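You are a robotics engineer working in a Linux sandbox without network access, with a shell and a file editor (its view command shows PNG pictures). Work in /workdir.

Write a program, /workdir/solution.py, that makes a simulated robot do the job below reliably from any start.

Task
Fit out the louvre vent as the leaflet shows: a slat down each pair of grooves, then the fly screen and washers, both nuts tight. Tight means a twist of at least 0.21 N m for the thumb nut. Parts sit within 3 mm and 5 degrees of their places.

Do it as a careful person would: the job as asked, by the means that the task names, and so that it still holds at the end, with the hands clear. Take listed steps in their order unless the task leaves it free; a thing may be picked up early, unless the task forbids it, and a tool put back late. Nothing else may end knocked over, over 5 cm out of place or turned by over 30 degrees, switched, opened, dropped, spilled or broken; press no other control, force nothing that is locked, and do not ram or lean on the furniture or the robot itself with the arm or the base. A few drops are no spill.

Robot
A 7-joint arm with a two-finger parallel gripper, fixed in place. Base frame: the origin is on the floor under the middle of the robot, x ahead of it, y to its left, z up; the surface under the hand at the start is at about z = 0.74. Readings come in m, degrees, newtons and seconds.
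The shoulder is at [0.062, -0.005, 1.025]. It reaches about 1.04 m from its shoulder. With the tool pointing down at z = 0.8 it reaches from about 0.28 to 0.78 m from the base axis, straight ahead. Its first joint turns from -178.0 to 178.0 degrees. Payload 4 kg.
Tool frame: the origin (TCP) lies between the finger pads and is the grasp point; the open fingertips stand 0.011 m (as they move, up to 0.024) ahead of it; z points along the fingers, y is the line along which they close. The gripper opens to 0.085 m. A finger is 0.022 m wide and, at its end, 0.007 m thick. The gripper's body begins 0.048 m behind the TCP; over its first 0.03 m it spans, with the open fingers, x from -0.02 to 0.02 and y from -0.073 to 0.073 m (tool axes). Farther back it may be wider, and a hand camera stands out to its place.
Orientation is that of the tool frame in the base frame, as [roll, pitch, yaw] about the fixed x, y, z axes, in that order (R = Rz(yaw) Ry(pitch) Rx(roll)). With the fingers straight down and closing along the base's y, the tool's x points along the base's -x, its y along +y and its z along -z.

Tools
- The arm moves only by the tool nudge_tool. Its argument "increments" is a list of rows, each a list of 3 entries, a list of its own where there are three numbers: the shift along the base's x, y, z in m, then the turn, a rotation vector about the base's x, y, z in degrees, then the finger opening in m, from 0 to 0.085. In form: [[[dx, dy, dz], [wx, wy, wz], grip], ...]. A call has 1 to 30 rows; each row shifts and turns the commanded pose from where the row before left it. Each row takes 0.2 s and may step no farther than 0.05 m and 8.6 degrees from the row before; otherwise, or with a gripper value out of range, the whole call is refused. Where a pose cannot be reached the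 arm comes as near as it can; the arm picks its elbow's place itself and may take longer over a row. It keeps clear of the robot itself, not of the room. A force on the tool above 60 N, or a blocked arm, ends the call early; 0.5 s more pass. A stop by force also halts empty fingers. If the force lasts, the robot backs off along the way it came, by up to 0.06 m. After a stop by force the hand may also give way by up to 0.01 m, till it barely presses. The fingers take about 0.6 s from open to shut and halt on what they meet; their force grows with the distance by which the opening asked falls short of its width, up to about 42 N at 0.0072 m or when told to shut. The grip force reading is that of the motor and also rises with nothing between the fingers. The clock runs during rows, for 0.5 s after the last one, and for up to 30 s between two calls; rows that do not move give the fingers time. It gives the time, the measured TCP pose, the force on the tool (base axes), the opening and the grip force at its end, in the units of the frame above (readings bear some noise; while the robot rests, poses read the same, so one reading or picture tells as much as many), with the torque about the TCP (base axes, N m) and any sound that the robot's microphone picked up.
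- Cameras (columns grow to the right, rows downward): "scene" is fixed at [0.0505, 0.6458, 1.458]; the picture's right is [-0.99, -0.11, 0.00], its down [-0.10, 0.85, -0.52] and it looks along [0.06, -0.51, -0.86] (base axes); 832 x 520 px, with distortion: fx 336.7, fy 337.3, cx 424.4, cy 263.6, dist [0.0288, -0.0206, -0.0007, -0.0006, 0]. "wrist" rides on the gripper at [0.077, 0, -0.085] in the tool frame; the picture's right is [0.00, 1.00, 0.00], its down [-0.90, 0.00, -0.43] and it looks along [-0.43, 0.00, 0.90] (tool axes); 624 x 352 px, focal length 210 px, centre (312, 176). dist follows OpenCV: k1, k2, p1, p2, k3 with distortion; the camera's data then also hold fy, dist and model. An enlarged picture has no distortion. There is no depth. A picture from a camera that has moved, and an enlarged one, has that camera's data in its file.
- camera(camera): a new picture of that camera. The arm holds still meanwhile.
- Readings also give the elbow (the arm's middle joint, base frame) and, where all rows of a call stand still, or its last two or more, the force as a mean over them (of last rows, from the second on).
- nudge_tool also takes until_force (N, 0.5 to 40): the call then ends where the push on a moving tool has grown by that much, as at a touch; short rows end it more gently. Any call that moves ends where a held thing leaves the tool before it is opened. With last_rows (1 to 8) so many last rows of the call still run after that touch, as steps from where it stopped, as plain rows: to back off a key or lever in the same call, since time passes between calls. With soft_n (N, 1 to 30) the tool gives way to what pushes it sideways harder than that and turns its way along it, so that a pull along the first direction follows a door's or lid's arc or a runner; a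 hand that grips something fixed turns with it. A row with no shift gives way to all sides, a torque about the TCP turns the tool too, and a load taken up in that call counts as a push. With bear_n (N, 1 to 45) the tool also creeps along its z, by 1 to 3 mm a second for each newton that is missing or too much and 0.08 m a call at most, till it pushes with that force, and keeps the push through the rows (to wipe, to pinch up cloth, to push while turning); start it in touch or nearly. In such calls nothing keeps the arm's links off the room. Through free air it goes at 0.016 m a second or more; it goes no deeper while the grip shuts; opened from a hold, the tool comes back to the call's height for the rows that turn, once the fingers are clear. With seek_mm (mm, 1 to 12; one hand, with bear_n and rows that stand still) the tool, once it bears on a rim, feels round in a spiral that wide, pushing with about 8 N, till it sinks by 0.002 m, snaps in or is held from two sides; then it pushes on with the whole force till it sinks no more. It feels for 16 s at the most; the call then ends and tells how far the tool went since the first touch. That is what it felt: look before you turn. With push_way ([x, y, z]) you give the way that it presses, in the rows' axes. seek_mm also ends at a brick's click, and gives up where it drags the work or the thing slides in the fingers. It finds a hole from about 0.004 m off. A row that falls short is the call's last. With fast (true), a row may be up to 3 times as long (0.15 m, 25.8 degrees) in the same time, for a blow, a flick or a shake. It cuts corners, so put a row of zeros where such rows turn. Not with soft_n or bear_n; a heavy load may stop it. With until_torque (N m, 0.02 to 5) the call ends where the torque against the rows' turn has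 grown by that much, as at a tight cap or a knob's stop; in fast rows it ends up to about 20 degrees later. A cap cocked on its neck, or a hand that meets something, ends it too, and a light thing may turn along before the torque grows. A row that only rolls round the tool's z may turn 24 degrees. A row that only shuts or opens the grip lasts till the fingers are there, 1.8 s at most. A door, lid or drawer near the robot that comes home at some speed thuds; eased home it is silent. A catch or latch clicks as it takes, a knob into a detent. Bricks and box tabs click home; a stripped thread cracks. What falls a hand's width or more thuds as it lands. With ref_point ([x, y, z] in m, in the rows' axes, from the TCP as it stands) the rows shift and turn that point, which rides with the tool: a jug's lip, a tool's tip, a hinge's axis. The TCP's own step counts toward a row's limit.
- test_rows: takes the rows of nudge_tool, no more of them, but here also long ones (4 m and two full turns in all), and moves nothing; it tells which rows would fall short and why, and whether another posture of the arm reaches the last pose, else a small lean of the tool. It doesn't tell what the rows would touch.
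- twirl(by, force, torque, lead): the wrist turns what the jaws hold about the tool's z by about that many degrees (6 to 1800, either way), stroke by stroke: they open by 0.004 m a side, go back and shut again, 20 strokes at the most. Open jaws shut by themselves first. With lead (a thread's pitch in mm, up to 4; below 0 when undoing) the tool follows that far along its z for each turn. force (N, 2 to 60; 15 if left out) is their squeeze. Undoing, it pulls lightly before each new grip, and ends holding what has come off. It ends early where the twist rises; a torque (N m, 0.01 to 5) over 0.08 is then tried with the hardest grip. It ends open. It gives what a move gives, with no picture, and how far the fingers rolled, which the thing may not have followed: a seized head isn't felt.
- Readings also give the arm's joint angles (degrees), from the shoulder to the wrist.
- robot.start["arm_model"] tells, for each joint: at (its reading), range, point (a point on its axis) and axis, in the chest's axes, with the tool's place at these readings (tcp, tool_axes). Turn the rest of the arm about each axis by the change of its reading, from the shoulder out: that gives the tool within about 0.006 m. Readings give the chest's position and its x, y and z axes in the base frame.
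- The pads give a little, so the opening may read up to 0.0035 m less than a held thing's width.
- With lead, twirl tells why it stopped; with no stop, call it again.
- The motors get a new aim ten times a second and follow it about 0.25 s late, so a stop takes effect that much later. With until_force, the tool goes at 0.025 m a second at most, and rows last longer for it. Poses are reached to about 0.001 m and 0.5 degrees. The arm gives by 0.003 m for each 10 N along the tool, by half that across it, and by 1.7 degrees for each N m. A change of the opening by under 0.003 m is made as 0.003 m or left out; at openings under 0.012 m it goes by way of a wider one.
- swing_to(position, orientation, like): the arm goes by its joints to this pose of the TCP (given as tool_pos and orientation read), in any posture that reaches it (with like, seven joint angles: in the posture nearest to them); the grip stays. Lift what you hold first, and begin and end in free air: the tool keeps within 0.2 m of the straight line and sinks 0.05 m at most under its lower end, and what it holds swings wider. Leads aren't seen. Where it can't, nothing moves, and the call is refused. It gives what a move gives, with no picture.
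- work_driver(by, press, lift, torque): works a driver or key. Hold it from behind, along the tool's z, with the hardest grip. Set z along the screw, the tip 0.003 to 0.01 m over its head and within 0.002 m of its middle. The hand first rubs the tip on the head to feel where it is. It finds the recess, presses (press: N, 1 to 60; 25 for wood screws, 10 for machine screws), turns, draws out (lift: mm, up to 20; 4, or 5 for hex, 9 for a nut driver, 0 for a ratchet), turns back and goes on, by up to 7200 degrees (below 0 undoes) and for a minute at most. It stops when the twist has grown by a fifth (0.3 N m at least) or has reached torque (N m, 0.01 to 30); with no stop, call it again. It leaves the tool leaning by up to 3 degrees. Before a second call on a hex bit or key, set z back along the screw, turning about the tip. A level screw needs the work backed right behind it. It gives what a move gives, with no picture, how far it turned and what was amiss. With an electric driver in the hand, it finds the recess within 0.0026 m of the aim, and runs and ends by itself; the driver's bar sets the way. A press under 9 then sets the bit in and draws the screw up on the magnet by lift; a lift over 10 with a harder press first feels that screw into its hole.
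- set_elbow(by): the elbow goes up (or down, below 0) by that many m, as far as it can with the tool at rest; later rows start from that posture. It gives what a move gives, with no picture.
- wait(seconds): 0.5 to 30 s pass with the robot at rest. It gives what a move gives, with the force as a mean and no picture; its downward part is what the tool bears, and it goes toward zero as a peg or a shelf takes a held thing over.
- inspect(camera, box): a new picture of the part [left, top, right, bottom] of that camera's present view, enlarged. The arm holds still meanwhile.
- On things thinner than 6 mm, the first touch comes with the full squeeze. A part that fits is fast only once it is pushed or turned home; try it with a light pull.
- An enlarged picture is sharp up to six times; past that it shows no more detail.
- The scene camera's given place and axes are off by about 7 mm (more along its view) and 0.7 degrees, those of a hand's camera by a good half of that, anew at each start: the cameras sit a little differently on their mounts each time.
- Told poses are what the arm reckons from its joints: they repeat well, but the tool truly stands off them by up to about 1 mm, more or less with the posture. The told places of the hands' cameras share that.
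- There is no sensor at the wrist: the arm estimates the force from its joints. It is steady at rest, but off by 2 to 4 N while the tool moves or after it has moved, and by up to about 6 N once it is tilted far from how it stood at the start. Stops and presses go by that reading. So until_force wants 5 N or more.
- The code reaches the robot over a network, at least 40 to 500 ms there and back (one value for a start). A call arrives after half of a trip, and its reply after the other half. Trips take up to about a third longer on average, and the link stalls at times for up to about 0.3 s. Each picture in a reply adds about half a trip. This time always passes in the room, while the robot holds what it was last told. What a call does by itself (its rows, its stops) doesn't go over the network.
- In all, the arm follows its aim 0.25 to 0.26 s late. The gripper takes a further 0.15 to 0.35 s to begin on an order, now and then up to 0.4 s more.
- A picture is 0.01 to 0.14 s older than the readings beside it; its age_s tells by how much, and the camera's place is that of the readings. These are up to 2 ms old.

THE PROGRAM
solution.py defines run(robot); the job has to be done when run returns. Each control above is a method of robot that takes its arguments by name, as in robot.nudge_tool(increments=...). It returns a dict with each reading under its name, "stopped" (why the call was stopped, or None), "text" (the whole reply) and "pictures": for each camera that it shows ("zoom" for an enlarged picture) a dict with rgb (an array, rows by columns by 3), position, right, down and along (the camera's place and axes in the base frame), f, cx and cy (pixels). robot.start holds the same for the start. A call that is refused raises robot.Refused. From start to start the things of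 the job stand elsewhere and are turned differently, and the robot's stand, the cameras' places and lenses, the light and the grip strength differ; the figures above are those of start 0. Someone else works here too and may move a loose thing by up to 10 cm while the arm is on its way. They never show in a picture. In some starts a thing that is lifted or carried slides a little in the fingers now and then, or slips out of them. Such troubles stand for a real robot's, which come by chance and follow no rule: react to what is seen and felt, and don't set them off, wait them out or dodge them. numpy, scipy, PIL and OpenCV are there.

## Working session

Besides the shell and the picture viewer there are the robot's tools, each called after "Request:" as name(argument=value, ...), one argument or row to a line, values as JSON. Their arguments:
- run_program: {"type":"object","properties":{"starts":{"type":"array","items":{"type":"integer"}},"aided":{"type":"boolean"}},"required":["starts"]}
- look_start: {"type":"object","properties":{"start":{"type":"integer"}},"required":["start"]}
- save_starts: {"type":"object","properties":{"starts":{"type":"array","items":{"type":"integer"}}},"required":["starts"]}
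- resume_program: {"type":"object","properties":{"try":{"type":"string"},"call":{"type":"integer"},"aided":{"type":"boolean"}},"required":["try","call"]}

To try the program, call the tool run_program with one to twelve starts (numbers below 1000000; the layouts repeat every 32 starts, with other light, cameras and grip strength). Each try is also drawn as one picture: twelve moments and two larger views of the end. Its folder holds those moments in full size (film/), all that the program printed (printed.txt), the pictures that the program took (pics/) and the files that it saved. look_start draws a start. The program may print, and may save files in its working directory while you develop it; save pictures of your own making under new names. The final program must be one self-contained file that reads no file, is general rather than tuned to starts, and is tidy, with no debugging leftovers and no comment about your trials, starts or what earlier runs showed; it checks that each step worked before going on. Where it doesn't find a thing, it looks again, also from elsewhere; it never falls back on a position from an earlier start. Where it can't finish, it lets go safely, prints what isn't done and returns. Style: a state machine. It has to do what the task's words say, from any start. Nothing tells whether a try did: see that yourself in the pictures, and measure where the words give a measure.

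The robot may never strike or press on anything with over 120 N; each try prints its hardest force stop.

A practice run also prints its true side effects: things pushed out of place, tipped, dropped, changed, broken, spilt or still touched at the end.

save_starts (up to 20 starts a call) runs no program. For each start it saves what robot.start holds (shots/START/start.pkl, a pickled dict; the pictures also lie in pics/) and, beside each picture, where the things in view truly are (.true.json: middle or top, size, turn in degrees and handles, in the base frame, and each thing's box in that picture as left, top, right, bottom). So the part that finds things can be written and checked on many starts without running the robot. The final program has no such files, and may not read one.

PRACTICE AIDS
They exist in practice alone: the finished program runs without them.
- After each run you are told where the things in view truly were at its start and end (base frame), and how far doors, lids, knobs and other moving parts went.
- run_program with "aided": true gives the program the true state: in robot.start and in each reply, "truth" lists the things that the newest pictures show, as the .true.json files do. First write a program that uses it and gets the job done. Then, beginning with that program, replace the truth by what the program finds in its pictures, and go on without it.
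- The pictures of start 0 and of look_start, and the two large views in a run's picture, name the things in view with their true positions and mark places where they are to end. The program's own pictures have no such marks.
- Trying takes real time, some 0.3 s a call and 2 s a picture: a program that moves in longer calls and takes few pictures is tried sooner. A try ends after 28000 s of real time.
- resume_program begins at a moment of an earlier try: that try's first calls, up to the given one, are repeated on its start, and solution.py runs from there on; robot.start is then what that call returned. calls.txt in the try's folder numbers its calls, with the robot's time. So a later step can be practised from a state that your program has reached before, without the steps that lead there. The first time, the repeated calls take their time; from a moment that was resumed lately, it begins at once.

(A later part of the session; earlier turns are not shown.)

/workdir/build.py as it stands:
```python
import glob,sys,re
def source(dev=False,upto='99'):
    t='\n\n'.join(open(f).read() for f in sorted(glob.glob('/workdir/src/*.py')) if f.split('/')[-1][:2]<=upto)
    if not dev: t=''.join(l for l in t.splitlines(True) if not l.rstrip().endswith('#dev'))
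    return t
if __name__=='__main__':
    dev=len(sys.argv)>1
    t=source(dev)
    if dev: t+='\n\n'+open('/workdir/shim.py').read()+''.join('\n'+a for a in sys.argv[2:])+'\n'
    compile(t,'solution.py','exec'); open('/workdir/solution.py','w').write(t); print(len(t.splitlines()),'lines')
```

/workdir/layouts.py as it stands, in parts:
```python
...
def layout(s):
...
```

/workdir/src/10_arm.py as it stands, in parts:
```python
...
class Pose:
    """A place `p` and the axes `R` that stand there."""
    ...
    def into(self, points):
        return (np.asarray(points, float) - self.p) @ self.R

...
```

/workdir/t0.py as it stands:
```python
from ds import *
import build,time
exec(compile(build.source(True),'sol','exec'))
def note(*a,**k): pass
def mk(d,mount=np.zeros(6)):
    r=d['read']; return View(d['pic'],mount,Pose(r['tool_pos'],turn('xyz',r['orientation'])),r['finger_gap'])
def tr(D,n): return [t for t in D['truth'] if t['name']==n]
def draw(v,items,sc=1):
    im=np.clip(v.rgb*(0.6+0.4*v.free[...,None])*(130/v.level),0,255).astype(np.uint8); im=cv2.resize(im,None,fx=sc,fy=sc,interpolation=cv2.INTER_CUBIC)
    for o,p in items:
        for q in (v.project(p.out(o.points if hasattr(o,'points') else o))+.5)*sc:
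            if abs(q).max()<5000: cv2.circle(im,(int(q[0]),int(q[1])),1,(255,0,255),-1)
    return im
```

```bash
cd /workdir && cat src/60_job.py
```

```text
# ---------------------------------------------------------------- the job

LOOK_GAP = 0.02


def redness(rgb):
    return np.log(rgb + 8) @ [1.0, -2.0, 1.0]


class Job:
    """The state machine. Each state is a method that returns the next state."""

    def __init__(self, robot):
        self.arm = Arm(robot)
        self.bench = self.arm.bench
        self.vent = self.leaflet = self.screen = None
        self.slats = {}                        # those that stand in the rack
        self.rings = {}                        # washers and nuts that lie about: name -> (kind, place)
        self.grooves_filled = [False] * len(GROOVE_U)
        self.screen_on = False
        self.washers_on, self.nuts_on, self.nuts_tight = [False] * 2, [False] * 2, [False] * 2

    # -- finding the vent

    def set_vent(self, pose):
        self.vent = pose
        self.bench.put("vent", pose, VENT_BODY)
        if self.screen_on:
            self.bench.put("screen", pose.shifted(SCREEN_THICK * UP), SCREEN_BODY)
        for stud in (0, 1):
            if self.washers_on[stud]:
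                self.bench.put(f"stud {stud}", on_stud(pose, stud, NUT.rest if self.nuts_on[stud] else WASHER.rest),
                               NUT.body if self.nuts_on[stud] else WASHER.body)

    def survey(self):
        arm = self.arm
        arm.grip = LOOK_GAP
        arm.step(UP * max(0.0, TABLE_Z + 0.38 - arm.pose.p[2]), stride=0.03)
        self.overviews = []
        for azimuth in (0, -40, 40, -80, 80):
            spot = np.r_[arm.kin.shoulder[:2], TABLE_Z + VENT_HEIGHT] + 0.42 * along_bearing(azimuth)
            arm.travel(arm.view_from(spot, 0.43, azimuth, 14).shifted(0.1 * along_bearing(azimuth)))
            view = arm.look()
            self.overviews.append(view)
            for _, pose in search([view], VENT, spot, 0.4, range(-90, 90, 2), count=3):
                fit = Fit([view], VENT_RIM, pose, (10, 10, 10, 0, 0, 4), 10)
                if fit.support > 0.6 and fit.count > 150 and abs(fit.pose.p[2] - spot[2]) < 0.03:
                    self.set_vent(Pose.flat(*fit.pose.p, azimuth + wrap(fit.pose.yaw - azimuth, 180)))
                    return self.calibrate
        raise Setback("the vent is not to be seen")

    def find_leaflet(self, views):
        behind = self.vent.out([0.25, 0, -VENT_HEIGHT])
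        for _, pose in search(views, LEAFLET, behind, 0.2, self.vent.yaw + np.arange(-30, 31, 2), count=3):
            fit = Fit(views, LEAFLET, pose, LEVEL, 8)
            if fit.support > 0.6:
                self.leaflet = fit.pose
                self.bench.put("leaflet", fit.pose, LEAFLET_BODY)
                return

    def calibrate(self):
        """Views of the vent from several sides tell how the camera sits on the hand."""
        arm, views = self.arm, self.overviews
        views.append(arm.look_at(self.vent.out([0.08, 0, 0]), 0.42, self.vent.yaw))
        self.find_leaflet(views)
        outward = arm.kin.azimuth(self.vent.p)
        for heading, tilt, aside in [(0, 25, 0), (45, -15, 0), (80, 10, 0), (30, 0, 0.16), (0, -20, 0),
                                     (-30, 0, -0.16), (-45, -15, 0), (-80, 5, 0), (-80, 30, 0)]:
            pose = arm.view_from(self.vent.out([0, aside, 0]), 0.28, outward + heading, tilt)
            if arm.can_stand(pose):
                arm.travel(pose)
                views.append(arm.look())
        fit = Fit(views, VENT_RIM, self.vent, (10, 10, 10, 0, 0, 4), 14, arm.mount)
        fit = Fit(views, VENT, self.facing_top(views, fit), (10, 10, 10, 0, 0, 4), 3, fit.mount)
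        note("mount", fit.mount, "vent", fit.pose.p, fit.pose.yaw, len(views))  #dev
        if fit.support < 0.7 or len(views) < 5:
            raise Setback("the views of the vent do not agree")
        arm.mount = fit.mount
        for view in views:
            view.camera = view.told.adjusted(arm.mount)
        self.bench.table = fit.pose.p[2] - VENT_HEIGHT
        self.set_vent(fit.pose)
        self.find_leaflet(views)
        return self.choose_step

    @staticmethod
    def facing_top(views, fit):
        """Of the vent's two ways round, the one whose grooves fall on the dark lines in its walls."""
        grooves = np.array([in_groove(Pose([0, 0, 0]), groove, side, depth).out([VENT_INNER[1], 0, -SLAT_WIDE])
                            for groove in range(len(GROOVE_U)) for side in (1, -1) for depth in (0.02, 0.03, 0.04)])

        def brightness(vent):
            shades = []
            for view in views:
                view.camera = view.told.adjusted(fit.mount)
                rgb, seen = view.colours(vent.out(grooves))
                facing = (vent.into(view.camera.p)[1] - grooves[:, 1]) * -np.sign(grooves[:, 1]) > 0.08
                shades += list(rgb[seen & facing].mean(1) / view.level)
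            note("groove shade", np.mean(shades))  #dev
            return np.mean(shades)

        return min((fit.pose * Pose.flat(0, 0, 0, yaw) for yaw in (0, 180)), key=brightness)

    def measure_vent(self, view):
        """Measures the vent anew from where the hand is, as the arm's reckoning varies with its posture."""
        outline = VENT_RIM if self.screen_on else VENT
        if self.screen_on:
            view.cover(self.vent.shifted(SCREEN_THICK * UP).out(corners(SCREEN_BOX * [0.97, 0.97, 1])))
        fit = Fit([view], outline, self.vent, (3, 3, 0.5, 0, 0, 1), 4)
        if fit.support < 0.6 or fit.doubt[:2].max() > 0.5:
            raise Setback("the vent is not where it was")
        self.set_vent(fit.pose)

    def hide_known(self, view):
        """Leaves the vent and the leaflet with its pictures out of a search."""
        box = np.array([[-VENT_OUTER[0], -VENT_OUTER[1], -VENT_HEIGHT], [*VENT_OUTER, 0]])
        view.cover(self.vent.out(corners(box)))
        if self.leaflet:
            points = self.bench.bodies["leaflet"]
            view.cover(points[view.depth(points) > 0.02])
        return view

    def choose_step(self):
        if not all(self.grooves_filled):
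            return self.take_slat if self.slats else self.find_slats
        if not self.screen_on:
            return self.take_screen if self.screen else self.find_screen
        if not all(self.washers_on + self.nuts_on):
            self.kind = NUT if all(self.washers_on) else WASHER
            if self.nuts_on == self.nuts_tight:
                return self.take_ring if any(kind is self.kind for kind, _ in self.rings.values()) else self.find_rings
        return self.finish if all(self.nuts_tight) else self.tighten_nut

    # -- slats

    def find_slats(self):
        arm, height = self.arm, self.bench.table + SLAT_RACKED
        plane = plan_grid(self.vent.p, height - 0.015, 0.6, 0.005)
        red = np.zeros(plane.shape[:2], np.float32)
        for view in self.overviews:
            rgb, seen = self.hide_known(view).colours(plane)
            red += seen * (redness(rgb) > 0.3)
        near = cv2.GaussianBlur(red, (0, 0), 16)
        middle = plane.reshape(-1, 3)[near.argmax()] + 0.015 * UP
        view = self.hide_known(arm.look_at(middle, 0.34))
        for _, pose in search([view], SLAT, middle, 0.18, np.arange(-90, 90, 1.5), 0.002, count=40):
            if all(abs(slat.into(pose.p)[1]) > 0.02 for slat in self.slats.values()):
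                fit = Fit([view], SLAT, pose, LEVEL, 2)
                rgb, seen = view.colours(fit.pose.out(grid((-0.09, 0, 0), (0.09, 0, 0))))
                note("red", np.median(redness(rgb[seen])))  #dev
                if fit.support > 0.8 and np.median(redness(rgb[seen])) > 0.2:
                    name = f"slat {len(self.slats)}"
                    self.slats[name] = fit.pose
                    self.bench.put(name, fit.pose, grid(*SLAT_BOX))
        note("slats", len(self.slats), [s.p for s in self.slats.values()])  #dev
        if not self.slats:
            raise Setback("no slat stands in the rack")
        return self.choose_step

    def take_slat(self):
        arm = self.arm
        plan = self.plan = SlatPlan(arm, self.vent, self.grooves_filled.index(False), self.slats)
        note("plan", plan.groove, plan.name, plan.side, plan.depth, plan.dev)  #dev
        end = [SLAT_HALF, 0, 0]
        over = (plan.slat * plan.take).shifted(0.05 * UP)
        ahead = SLAT_HALF - plan.take.out(CAMERA_PLACE)[0] - 0.17 * max(0.0, plan.grip.R[0, 2] - 0.55)
        views = [over.shifted(share * ahead * plan.slat.R[:, 0]) for share in (1, 0.6, 0.3, 0)]
        arm.grip = SLAT_OPENING
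        arm.travel(next(pose for pose in views if pose is views[-1] or arm.kin.posture(pose, over)[1] > 6), over)
        arm.jaws(SLAT_OPENING)
        wide = arm.look()
        found = search([wide], SLAT, plan.slat.p, 0.03, plan.slat.yaw + np.arange(-3, 3.1, 0.5), 0.0015)
        fit = Fit([wide], SLAT, found[0][1], LEVEL, 2.5) if found else None
        if not found or fit.support < 0.7:
            raise Setback("the slat is not where it was")
        views = [wide, arm.zoom(wide, fit.pose.out(end))]
        slat = Fit(views, SLAT, fit.pose, LEVEL, 2).pose
        take = slat * plan.take
        arm.move(take.shifted(0.03 * UP), stride=0.02)
        if not (arm.move(take, until_force=8) and arm.settle(take, 0.0005)):
            raise Setback("the fingers met something over the slat")
        wide = arm.look()
        last = [wide, arm.zoom(wide, slat.out(end))]
        if Fit(last, SLAT, slat, (1, 1, 0, 0, 0, 0.5), 2).support < 0.7:
            raise Setback("the slat is not where it was")
        slat = Fit(views + last, SLAT, slat, (2, 2, 0.7, 0, 0, 1), 1.5).pose
        arm.jaws(0.0)
        if not 0.003 < arm.gap < 0.009:
            raise Setback("the fingers did not close on the slat")
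        held = arm.pose.inverse() * slat
        along = unit(held.R[:, 0] * [1, 0, 1])
        arm.load = (Pose(held.p * [1, 0, 1], np.c_[along, [0, -1, 0], np.cross(along, [0, -1, 0])]), SLAT_BOX)
        self.bench.remove(plan.name)
        del self.slats[plan.name]
        self.slat_in_hand()  #dev
        if not arm.step(SLAT_LIFT * (arm.pose * arm.load[0]).R[:, 2], until_force=15):
            raise Setback("the slat did not come out of the rack")
        self.slat_in_hand()  #dev
        return self.insert_slat

    def slat_in_hand(self):
        arm = self.arm
        slat = arm.pose * arm.load[0]
        wide = arm.look()
        views = [arm.zoom(wide, slat.out([SLAT_HALF - 0.01, 0, 0])), arm.zoom(wide, slat.out([0.05, 0, 0]), 2.2)]
        Fit(views, SLAT, slat, (3, 1, 3, 0, 3, 0.5), 3)  #dev
        Fit(views, SLAT, slat, (3, 1, 0, 0, 0, 0.5), 3)  #dev
        wide.cover(slat.out(corners(SLAT_BOX * 1.02 + [[0, -0.002, 0], [0, 0.002, 0]])))
        return wide

    def insert_slat(self):
        arm, plan = self.arm, self.plan
        grip = arm.load[0].inverse()
        end = arm.load[0].out([0, 0, -SLAT_WIDE])

        def hand(depth, along=0.0):
            return in_groove(self.vent, plan.groove, plan.side, depth, along) * grip

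        arm.travel(*(pose * grip for pose in way_into_groove(self.vent, plan.groove, plan.side)))
        self.measure_vent(self.slat_in_hand())
        arm.move(hand(-0.012), until_force=8)
        self.measure_vent(self.slat_in_hand())
        for along in (0, 0.0012, -0.0012, 0.0024, -0.0024):
            arm.move(hand(-0.008, along))
            arm.move(hand(-0.005, along))
            arm.settle(hand(-0.005, along), point=end)
            entered = arm.move(hand(0.006, along), until_force=6)
            note("enter", along, entered, hand(0).inverse().out(arm.pose.p), (in_groove(self.vent, plan.groove, plan.side, 0).inverse() * arm.pose * arm.load[0]).p * 1e3, arm.force)  #dev
            if entered:
                break
        else:
            raise Setback("the slat does not enter its grooves")
        deep = arm.move(hand(plan.depth, along), until_force=10)
        note("deep", deep, (in_groove(self.vent, plan.groove, plan.side, 0).inverse() * arm.pose * arm.load[0]).p * 1e3, arm.force)  #dev
        arm.jaws(0.013)
        arm.load = None
        arm.move(hand(-0.012))
        arm.step(0.02 * UP)
        self.grooves_filled[plan.groove] = True
        wide = arm.look()
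        seated = in_groove(self.vent, plan.groove, plan.side, SLAT_SEATED)
        Fit([arm.zoom(wide, seated.out([0.03, 0, 0]), 2.2)], SLAT, seated, (0.7, 1, 5, 0, 2, 0.5), 3)  #dev
        if all(self.grooves_filled):  #dev
            arm.look_at(self.vent.p, 0.26, self.vent.yaw)  #dev
        return self.choose_step

    # -- the screen

    def find_screen(self):
        arm = self.arm
        middle = self.vent.out([0, 0, SCREEN_THICK - VENT_HEIGHT])
        view = self.hide_known(arm.look_at(self.vent.out([0, -0.2, 0]), 0.45))
        for _, pose in search([view], SCREEN, middle, 0.65, range(-90, 90, 2), count=2):
            fit = Fit([view], SCREEN, pose, LEVEL, 6)
            if fit.support > 0.55:
                self.screen = fit.pose
                self.bench.put("screen", fit.pose, SCREEN_BODY)
                return self.choose_step
        raise Setback("the screen is not to be seen")

    def take_screen(self):
        arm = self.arm
        ways = []
        for flip, lean in itertools.product((0, 180), (0, 10, 20)):
            screen = self.screen * Pose.flat(0, 0, 0, flip)
            axes = hand_axes(0, lean)
            grip = Pose([0, 0, 0.002 + 0.011 * abs(axes[2, 0]) - fingertip(0) * axes[2, 2]], axes)
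            slack = arm.kin.posture((screen * grip).shifted(0.11 * UP), screen * grip)[1]
            ways.append((min(slack, 25) - 0.5 * lean - 0.02 * abs(wrap(screen.yaw - self.vent.yaw)), screen, grip))
        _, screen, grip = max(ways, key=lambda way: way[0])
        arm.travel((screen * grip).shifted(0.07 * UP), screen * grip)
        arm.jaws(0.04)
        fit = Fit([arm.look()], SCREEN, screen, LEVEL, 6)
        if fit.support < 0.55:
            raise Setback("the screen is not where it was")
        take = fit.pose * grip
        arm.move(take.shifted(0.03 * UP))
        if not (arm.move(take, until_force=8) and arm.settle(take, 0.0005)):
            raise Setback("the fingers met something over the screen")
        fit = Fit([arm.look()], SCREEN, fit.pose, LEVEL, 3)
        if fit.support < 0.55:
            raise Setback("the screen is not where it was")
        arm.jaws(0.0)
        if not 0.010 < arm.gap < 0.017:
            raise Setback("the fingers did not close on the handle")
        arm.load = (arm.pose.inverse() * fit.pose, SCREEN_BOX)
        self.bench.remove("screen")
        self.screen = None
        self.screen_in_hand()  #dev
        if not arm.step(0.11 * UP, until_force=20):
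            raise Setback("the screen did not come off the table")
        self.screen_in_hand()  #dev
        return self.fit_screen

    def screen_in_hand(self):
        arm = self.arm
        screen = arm.pose * arm.load[0]
        wide = arm.look()
        fit = Fit([wide], SCREEN, screen, (4, 1, 4, 1, 4, 1), 5)
        views = [wide] + [arm.zoom(wide, fit.pose.out([0, v, 0])) for v in STUD_V]
        fit = Fit(views, SCREEN + SCREEN_HOLES, fit.pose, (2, 1, 2, 1, 2, 1), 1.5)
        if fit.support < 0.4:
            raise Setback("the screen is not in the hand")
        arm.load = (arm.pose.inverse() * fit.pose, SCREEN_BOX)

    def fit_screen(self):
        arm = self.arm

        def hand(height, off=(0, 0)):
            return self.vent * Pose([*off, height + SCREEN_THICK]) * arm.load[0].inverse()

        arm.travel(hand(STUD_HEIGHT + 0.04), hand(0))
        view = arm.look(blur=1.6)
        for bar in SCREEN_BARS:
            view.cover((arm.pose * arm.load[0]).out(corners(bar)))
        Fit([view], VENT, self.vent, (3, 3, 0.5, 0, 0, 1), 4)  #dev
        arm.move(hand(STUD_HEIGHT + 0.012))
        self.screen_in_hand()
        for off in SEARCH_PATTERN * 0.002:
            arm.move(hand(STUD_HEIGHT + 0.004, off))
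            arm.settle(hand(STUD_HEIGHT + 0.004, off))
            entered = arm.move(hand(STUD_HEIGHT - 0.008, off), until_force=6)
            note("enter", off, entered, (self.vent.inverse() * arm.pose * arm.load[0]).p * 1e3, arm.force)  #dev
            if entered:
                break
        else:
            raise Setback("the screen does not go over the studs")
        down = arm.move(hand(-0.002, off), until_force=8)
        note("down", down, (self.vent.inverse() * arm.pose * arm.load[0]).p * 1e3, arm.force)  #dev
        arm.jaws(0.03)
        arm.load = None
        arm.step(0.06 * UP)
        self.screen_on = True
        self.set_vent(self.vent)
        Fit([arm.look()], SCREEN, self.vent.shifted(SCREEN_THICK * UP), (2, 2, 4, 2, 2, 1), 4)  #dev
        return self.choose_step

    # -- washers and nuts

    def find_rings(self):
        arm = self.arm
        missing = self.washers_on.count(False) + self.nuts_on.count(False)
        for u, v in [(0.17, -0.08), (0.15, -0.33), (-0.02, -0.3), (0.17, 0.15), (0.3, -0.35), (0, 0.3), (-0.1, -0.5)]:
            if len(self.rings) >= missing:
                break
            spot = self.vent.out([u, v, -VENT_HEIGHT])
            wide = self.hide_known(arm.look_at(spot, 0.36))
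            for kind in (NUT, WASHER):
                for score, pose in search([wide], kind.disc, spot + kind.height * UP, 0.25, cell=0.002, count=4):
                    if score < 0.5 or any(np.linalg.norm(pose.p - place) < 0.02 for _, place in self.rings.values()):
                        continue
                    fit = Fit([arm.zoom(wide, pose.p)], kind.outline, pose, (5, 5, 0, 0, 0, 0), 6)
                    note("ring", kind.name, score, fit.support, fit.pose.p)  #dev
                    if fit.support > 0.65 and fit.count > 40:
                        name = f"{kind.name} {fit.pose.p}"
                        self.rings[name] = (kind, fit.pose.p)
                        self.bench.put(name, fit.pose, kind.body)
        if not any(kind is self.kind for kind, _ in self.rings.values()):
            raise Setback(f"no {self.kind.name} is to be seen")
        return self.choose_step

    def take_ring(self):
        arm, kind = self.arm, self.kind
        self.stud = (self.nuts_on if kind is NUT else self.washers_on).index(False)
        name, place = next((name, place) for name, (other, place) in self.rings.items() if other is kind)
        heading, grip, self.heading = plan_ring(arm, self.vent, kind, name, place, self.stud)
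        note("plan", kind.name, heading, grip.p, self.heading)  #dev
        ring = Pose.flat(*place, heading)
        arm.travel((ring * grip).shifted(0.07 * UP), ring * grip)
        arm.jaws(kind.opening)
        for rise, reach in ((0.02, 6), (0, 3), (None, 3)):
            wide = arm.look()
            fit = Fit([arm.zoom(wide, ring.p, 5)], kind.outline, ring, (4, 4, 0, 0, 0, 0), reach)
            if fit.support < 0.55:
                raise Setback(f"the {kind.name} is not where it was")
            ring = fit.pose
            if rise is not None and not arm.move((ring * grip).shifted(rise * UP), until_force=8):
                raise Setback(f"the fingers met something over the {kind.name}")
            if rise == 0:
                arm.settle(ring * grip, 0.0005)
        arm.jaws(kind.squeeze)
        note("gripped", arm.gap)  #dev
        arm.load = (arm.pose.inverse() * ring, kind.box)
        self.bench.remove(name)
        del self.rings[name]
        self.ring_in_hand()
        arm.step(0.07 * UP, until_force=15)
        self.ring_in_hand()  #dev
        return self.fit_ring

    def ring_in_hand(self):
        arm, kind = self.arm, self.kind
        ring = arm.pose * arm.load[0]
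        wide = arm.look()
        fit = Fit([arm.zoom(wide, ring.p, 5)], kind.outline, ring, (2, 2, 0.7, 0, 2, 0), 3)
        if fit.support < 0.5:
            raise Setback(f"the {kind.name} is not in the hand")
        arm.load = (arm.pose.inverse() * fit.pose, kind.box)
        wide.cover(fit.pose.out(corners(kind.box)))
        return wide

    def fit_ring(self):
        arm, kind, stud = self.arm, self.kind, self.stud
        tip = STUD_HEIGHT + kind.height

        def hand(height, off=(0, 0)):
            return on_stud(self.vent, stud, height, self.heading) * Pose([*off, 0]) * arm.load[0].inverse()

        arm.travel(hand(tip + 0.03), hand(kind.rest))
        wide = self.ring_in_hand()
        self.measure_vent(wide)
        arm.zoom(wide, on_stud(self.vent, stud, 0.022).p)  #dev
        arm.move(hand(tip + 0.008))
        self.measure_vent(self.ring_in_hand())
        for off in SEARCH_PATTERN * 0.0014:
            arm.move(hand(tip + 0.003, off))
            arm.settle(hand(tip + 0.003, off), point=arm.load[0].p)
            entered = arm.move(hand(tip - 0.005, off), until_force=5)
            note("enter", off, entered, (on_stud(self.vent, stud, tip, self.heading).inverse() * arm.pose * arm.load[0]).p * 1e3, arm.force)  #dev
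            if entered:
                break
        else:
            raise Setback(f"the {kind.name} does not go onto its stud")
        down = arm.move(hand(kind.rest, off), until_force=5)
        note("down", down, (on_stud(self.vent, stud, kind.rest, self.heading).inverse() * arm.pose * arm.load[0]).p * 1e3, arm.force)  #dev
        arm.jaws(kind.opening)
        arm.load = None
        arm.step(0.04 * UP)
        (self.nuts_on if kind is NUT else self.washers_on)[stud] = True
        self.set_vent(self.vent)
        place = on_stud(self.vent, stud, kind.rest, self.heading)
        Fit([arm.zoom(arm.look(), place.p)], kind.outline, place, (0.5, 0.5, 4, 0, 2, 0), 4)  #dev
        return self.choose_step

    def tighten_nut(self):
        arm = self.arm
        stud = next(i for i in (0, 1) if self.nuts_on[i] and not self.nuts_tight[i])
        grip = ring_grip(NUT, 0)
        take = on_stud(self.vent, stud, NUT.rest, self.vent.yaw - 90 * np.sign(STUD_V[stud])) * grip
        arm.travel(take.shifted(0.04 * UP), take)
        arm.jaws(NUT.opening)
        arm.move(take, until_force=8)
        arm.settle(take)
        for _ in range(6):
            reply = arm.robot.twirl(by=1800, lead=1.0, torque=NUT_TORQUE)
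            arm.read(reply)
            note("twirl", reply["text"])  #dev
            if arm.stopped and "twist" in arm.stopped:
                break
        self.nuts_tight[stud] = True
        arm.jaws(NUT.opening)
        arm.step(0.04 * UP)
        place = on_stud(self.vent, stud, NUT_HOME, arm.pose.yaw)
        Fit([arm.zoom(arm.look(), place.p)], NUT.outline, place, (0.5, 0.5, 4, 0, 2, 0), 4)  #dev
        return self.choose_step

    def finish(self):
        self.arm.look_at(self.vent.p, 0.3, self.vent.yaw)
        print("done")


SEARCH_PATTERN = np.array([[0, 0]] + [along_bearing(a)[:2] for a in (0, 180, 60, 240, 120, 300)])
SCREEN_BARS = [np.array([[x0, y0, -SCREEN_THICK], [x1, y1, 0.0]]) for x0, y0, x1, y1 in [
    (-0.127, -0.127, 0.127, -0.101), (-0.127, 0.101, 0.127, 0.127), (-0.127, -0.010, 0.127, 0.010),
    (-0.127, -0.127, -0.105, 0.127), (0.105, -0.127, 0.127, 0.127)]]


def run(robot):
    job = Job(robot)
    state = job.survey
    try:
        while state:
            note("STATE", state.__name__)  #dev
            state = state()
    except Setback as trouble:
        print("stopped:", trouble)
        note("SETBACK", str(trouble))  #dev
        job.arm.look()  #dev
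```

```bash
cd /workdir && cat > rec.py <<'E'
"""helpers to read a run's record"""
import pickle,glob,sys,cv2,numpy as np
import build
G={}
exec(build.source(False),G); globals().update({k:v for k,v in G.items() if not k.startswith('__')})
def folder(tag):
    g=sorted(glob.glob('/workdir/runs/%s*'%tag)); return g[-1]
def load(tag):
    out=[]; f=open(folder(tag)+'/rec.pkl','rb')
    while True:
        try: out.append(pickle.load(f))
        except EOFError: break
    return out
def pic(c):
    ps=c['reply']['pictures']
    p=ps.get('zoom') or ps.get('wrist') or ps.get('scene')
    return dict(p,rgb=cv2.imdecode(p['rgb'],1)) if p else None
def calls(R): return {r['n']:r for r in R if r['kind']=='call'}
def sheet(ims,cols,out,sc=1.0):
    ims=[cv2.resize(i,None,fx=sc,fy=sc,interpolation=cv2.INTER_AREA if sc<1 else cv2.INTER_CUBIC) for i in ims]
    h=max(i.shape[0] for i in ims); w=max(i.shape[1] for i in ims); rows=-(-len(ims)//cols)
    S=np.zeros((rows*h,cols*w,3),np.uint8)
    for k,i in enumerate(ims): S[k//cols*h:k//cols*h+i.shape[0],k%cols*w:k%cols*w+i.shape[1]]=i
    cv2.imwrite(out,S[...,::-1])
def overlay(R,n,fits=True,last=True):
    c=calls(R)[n]; p=pic(c); im=p['rgb'].copy()
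    if fits:
        F=[r for r in R if r['kind']=='fit' and any(v[0]==n for v in r['views'])]
        for r in (F[-1:] if last else F):
            v=[v for v in r['views'] if v[0]==n][-1]
            pts=Pose(*r['pose']).out(r['outline'][0]); s=Pose(v[1],v[2]).into(pts)
            px=p['f']*s[:,:2]/np.maximum(s[:,2:],0.005)+[p['cx']-0.5,p['cy']-0.5]
            free=np.unpackbits(v[3])[:im.shape[0]*im.shape[1]].reshape(im.shape[:2])
            for x,y in px:
                if 0<=x<im.shape[1]-1 and 0<=y<im.shape[0]-1: im[int(round(y)),int(round(x))]=(0,255,255) if free[int(y),int(x)] else (255,0,255)
    cv2.putText(im,str(n),(5,18),0,0.6,(255,255,0),2)
    return im
if __name__=='__main__':
    a=sys.argv[1:]; R=load(a[0]); opts=[x for x in a[1:] if x.startswith('-')]; ns=[int(x) for x in a[1:] if not x.startswith('-')]
    ims=[overlay(R,n,'-raw' not in opts,'-all' not in opts) for n in ns]
    sheet(ims,1 if len(ims)==1 else 2 if len(ims)<=6 else 3,'/workdir/v1.png',2 if len(ims)==1 else 1.2 if len(ims)<=6 else 0.9)
E
python rec.py 008 6 -all; python - <<'E'
import sys; sys.path.insert(0,'/workdir')
from rec import *
R=load('008')
for r in R:
    if r['kind']=='call': print(r['n'],r['name'],r['reply'].get('tool_pos'),r['reply'].get('orientation'),r['reply'].get('joint angles'),r['reply'].get('elbow'))
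print(R[0]['reply']['arm_model'])
print([ (t['name'],t.get('middle'),t.get('turn')) for t in R[0]['reply']['truth']][:3]); print(R[0]['reply']['truth'][0])
E
```

```text
0 start [0.4668, 0.2778, 1.0209] [180.0, 0.0, -179.9] [24.2, 27.4, -16.2, 76.4, 7.6, 77.2, 139.7] [0.2381, 0.074, 1.399]
1 nudge_tool [0.467, 0.2776, 1.1207] [179.9, 0.0, -179.9] [24.8, 26.2, -17.1, 59.9, 7.4, 94.7, 140.4] [0.23, 0.0721, 1.4031]
2 swing_to [0.4594, 0.1851, 1.1145] [179.9, -8.3, 119.9] [-11.1, 25.0, -49.9, 71.3, 10.6, 90.9, 84.4] [0.228, -0.0411, 1.4082]
3 swing_to [0.4512, 0.0929, 1.1084] [-179.9, -17.0, 60.1] [-57.8, 29.1, -93.8, 90.9, 21.8, 75.6, 25.1] [0.1561, -0.1748, 1.3951]
4 swing_to [0.4459, 0.0313, 1.1044] [179.7, -22.7, 20.3] [-80.5, 27.9, -111.4, 103.4, 32.2, 66.0, -15.8] [0.0778, -0.192, 1.3989]
5 swing_to [0.4431, -0.0003, 1.1023] [-179.8, -25.2, -0.1] [-84.4, 28.4, -116.9, 107.4, 41.2, 66.8, -40.9] [0.064, -0.195, 1.398]
6 camera None None None None
7 camera None None None None
{'at': [24.24, 27.43, -16.2, 76.39, 7.58, 77.22, 139.66], 'range': [[-175.0, 175.0], [-126.0, 126.0], [-175.0, 175.0], [2.0, 145.0], [-175.0, 175.0], [-117.0, 117.0], [-175.0, 175.0]], 'point': [[0.06, 0.0, -0.1284], [0.0622, -0.0049, 0.0], [0.1532, 0.0291, 0.1867], [0.2376, 0.0738, 0.3743], [0.3885, 0.2104, 0.329], [0.4671, 0.2775, 0.3056], [0.467, 0.2776, 0.1381]], 'axis': [[0.0, 0.0, 1.0], [-0.4106, 0.9118, 0.0], [-0.42, -0.1891, -0.8876], [-0.6201, 0.7739, 0.1286], [-0.7428, -0.6319, 0.2211], [-0.648, 0.7617, -0.0001], [-0.0001, 0.0, 1.0]], 'slides': [False, False, False, False, False, False, False], 'tcp': [0.467, 0.2776, -0.0039], 'tool_axes': [[-1.0, -0.0008, -0.0001], [-0.0008, 1.0, 0.0], [0.0001, 0.0, -1.0]]}
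[('louvre slat', None, None), ('louvre slat', None, None), ('louvre slat', None, None)]
{'name': 'louvre slat', 'centre': [0.312, 0.433, 0.775], 'size': [0.204, 0.006, 0.054], 'yaw': -93.0, 'tilt': 0, 'foot_top_z': [0.748, 0.802]}
```

View /workdir/v1.png

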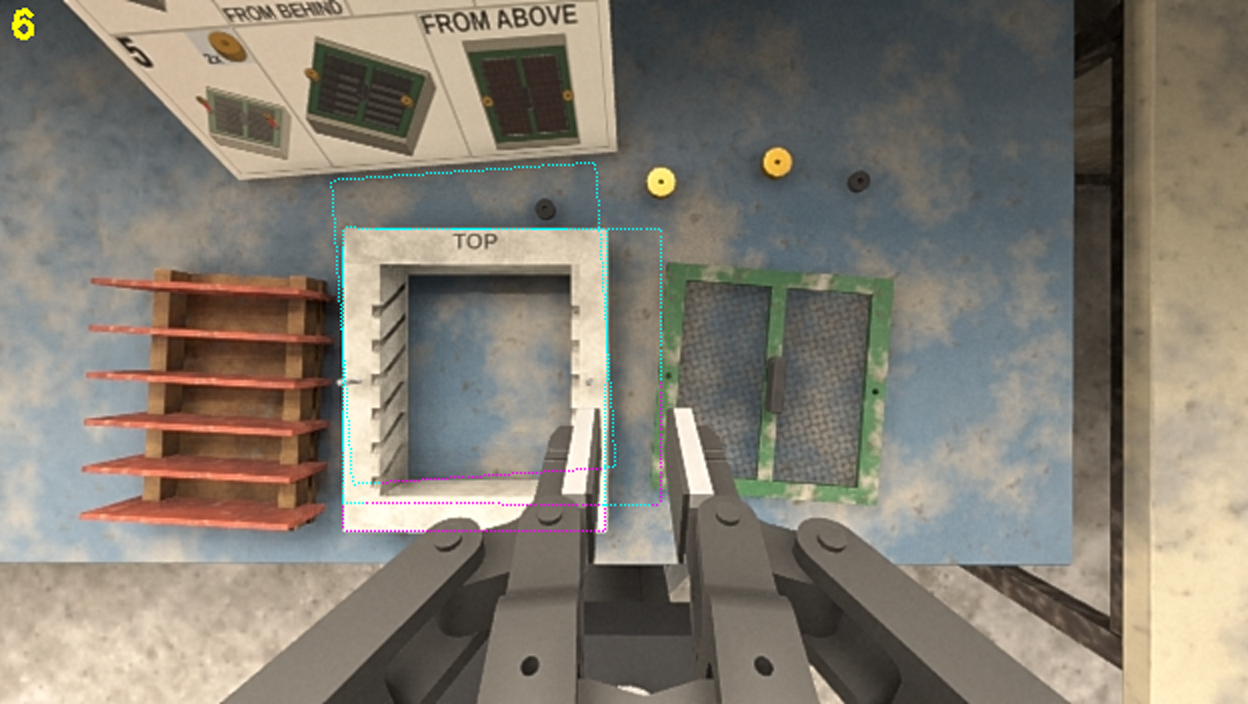

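```bash
cd /workdir && cat layouts.py t7.py; python - <<'E'
import sys; sys.path.insert(0,'/workdir')
from layouts import *
import numpy as np
for s in range(32):
    L=layout(s); d={}
    for t in L: d.setdefault(t['name'],[]).append(t)
    f=lambda n:' '.join('(%.2f %.2f %s)'%(t['centre'][0],t['centre'][1],t.get('yaw')) for t in d.get(n,[]))
    print(s,'V',f('louvre frame'),'R',f('slat rack'),'S',f('fly screen'))
E
```

```text
import json,glob,re,pickle,numpy as np
def layout(s):
    T={}
    for f in glob.glob(f'/workdir/shots/{s}/**/*.true.json',recursive=True):
        d=json.load(open(f)); d=d if isinstance(d,list) else d.get('things',d)
        for t in d: T[(t['name'],tuple(np.round(t['centre'],3)))]=t
    for f in glob.glob(f'/workdir/runs/007_start{s}/data.pkl'):
        for t in pickle.load(open(f,'rb'))['truth']:
            if not any(k[0]==t['name'] and np.linalg.norm(np.array(k[1])-t['centre'])<.01 for k in T): T[(t['name'],tuple(np.round(t['centre'],3)))]=t
    return list(T.values())
from t0 import *
from layouts import layout
class R:
    def __init__(s,st): s.start=st
for s in [0,1,5,6,7,9,10,14,15,18,19,20,26,27,29,31]:
    L=layout(s); g=lambda n:[t for t in L if t['name']==n]
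    if not g('louvre frame') or len(g('louvre slat'))<6: print(s,'incomplete',len(g('louvre slat'))); continue
    arm=Arm(R(pickle.load(open(f'shots/{s}/start.pkl','rb')))); b=arm.bench; t0=time.time()
    F=g('louvre frame')[0]; vent=Pose.flat(*F['centre'][:2],.795,F['yaw']+90); b.put('vent',vent,VENT_BODY)
    if g('leaflet'): T=g('leaflet')[0]; lf=Pose.flat(*T['centre'][:2],.74,T['yaw']+90)*Pose([-.094,0,0])
    else: lf=vent*Pose([.2,0,-.055])
    b.put('leaflet',lf,LEAFLET_BODY)
    slats={f's{i}':Pose.flat(*t['centre'][:2],.802,t['yaw']) for i,t in enumerate(sorted(g('louvre slat'),key=lambda t:t['centre'][0]))}
    for n,p in slats.items(): b.put(n,p,grid(*SLAT_BOX))
    o=[]
    for gr in range(6):
        try:
            P=SlatPlan(arm,vent,gr,slats); slats.pop(P.name); b.remove(P.name)
            arm.gap=.006; arm.load=(P.grip.inverse(),SLAT_BOX); arm.pose=P.slat*P.take*Pose(SLAT_LIFT*UP@P.grip.R); arm.joints=arm.kin.posture(arm.pose)[0]
            G=in_groove(vent,gr,P.side,-.025)*P.grip; w=arm.route(G,arm.kin.posture(G)[0]); hi=max(p.p[2] for p,_ in w)
            o.append('%s%+d b%d s%d d%d k%d/%d t%d v%d z%.2f'%(P.name,P.side,P.dev[0],P.dev[1]*1e3,round(P.depth*1e3),*P.dev[2:],len(w),hi))
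        except Setback as e: o.append(str(e)[:12])
    print(s,vent.p[:2],*o,round(time.time()-t0),sep='|')
0 V (0.45 0.15 -90.0) R (0.43 0.43 -93.0) S (0.44 -0.16 -94.0)
1 V (0.50 0.05 -90.0) R (0.54 0.33 -89.0) S (0.47 -0.27 -174.0)
2 V (0.50 0.15 -90.0) R  S (0.46 -0.15 -85.0)
3 V (0.45 0.15 -90.0) R  S (0.44 -0.14 -92.0)
4 V (0.50 0.05 -90.0) R (0.50 0.35 -89.0) S (0.50 -0.22 -88.0)
5 V (0.55 0.15 -90.0) R (0.55 0.43 -96.0) S (0.50 -0.18 -88.0)
6 V (0.40 0.00 -90.0) R (0.43 0.29 -99.0) S (0.38 -0.34 -67.0)
7 V (0.45 0.00 -90.0) R (0.45 0.32 -71.0) S (0.43 -0.33 -107.0)
8 V (0.45 0.20 -90.0) R (0.42 0.52 -69.0) S (0.41 -0.18 79.0)
9 V (0.55 0.10 -90.0) R (0.58 0.39 -79.0) S (0.52 -0.19 -90.0)
10 V (0.35 -0.28 -135.0) R (0.60 -0.07 -112.0) S (0.06 -0.56 58.0)
11 V (0.45 0.15 -90.0) R  S (0.39 -0.17 0.0)
12 V (0.45 0.20 -90.0) R (0.45 0.47 -87.0) S (0.42 -0.10 -2.0)
13 V (0.45 0.15 -90.0) R  S (0.41 -0.26 -69.0)
14 V (0.55 0.05 -90.0) R (0.52 0.35 -82.0) S (0.55 -0.31 103.0)
15 V (0.50 0.20 -90.0) R  S (0.47 -0.12 99.0)
16 V (0.50 0.10 -90.0) R  S (0.44 -0.19 -88.0)
17 V (0.45 0.15 -90.0) R (0.48 0.44 -66.0) S (0.42 -0.21 -102.0)
18 V (0.45 0.05 -90.0) R (0.39 0.33 -90.0) S (0.40 -0.29 172.0)
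19 V (0.45 0.10 -90.0) R (0.49 0.39 -106.0) S (0.46 -0.21 -177.0)
20 V (0.55 0.15 -90.0) R (0.53 0.45 -93.0) S (0.51 -0.24 1.0)
21 V (0.50 0.10 -90.0) R (0.49 0.38 -96.0) S (0.46 -0.26 -169.0)
22 V (0.50 0.15 -90.0) R (0.48 0.46 -101.0) S (0.45 -0.18 2.0)
23 V (0.45 0.10 -90.0) R (0.43 0.40 -104.0) S (0.40 -0.18 -90.0)
24 V (0.45 0.15 -90.0) R (0.43 0.44 -73.0) S (0.46 -0.27 -25.0)
25 V (0.45 0.20 -90.0) R  S (0.43 -0.12 167.0)
26 V (0.55 0.10 -90.0) R (0.56 0.43 -64.0) S (0.52 -0.21 -90.0)
27 V (0.40 0.15 -90.0) R (0.41 0.42 -97.0) S (0.37 -0.18 -75.0)
28 V (0.45 0.20 -90.0) R (0.45 0.52 -84.0) S (0.41 -0.12 92.0)
29 V (0.45 0.20 -90.0) R (0.51 0.52 -114.0) S (0.45 -0.13 179.0)
30 V  R  S (0.40 -0.10 -86.0)
31 V (0.40 0.20 -90.0) R (0.41 0.49 -91.0) S (0.34 -0.10 -84.0)
```

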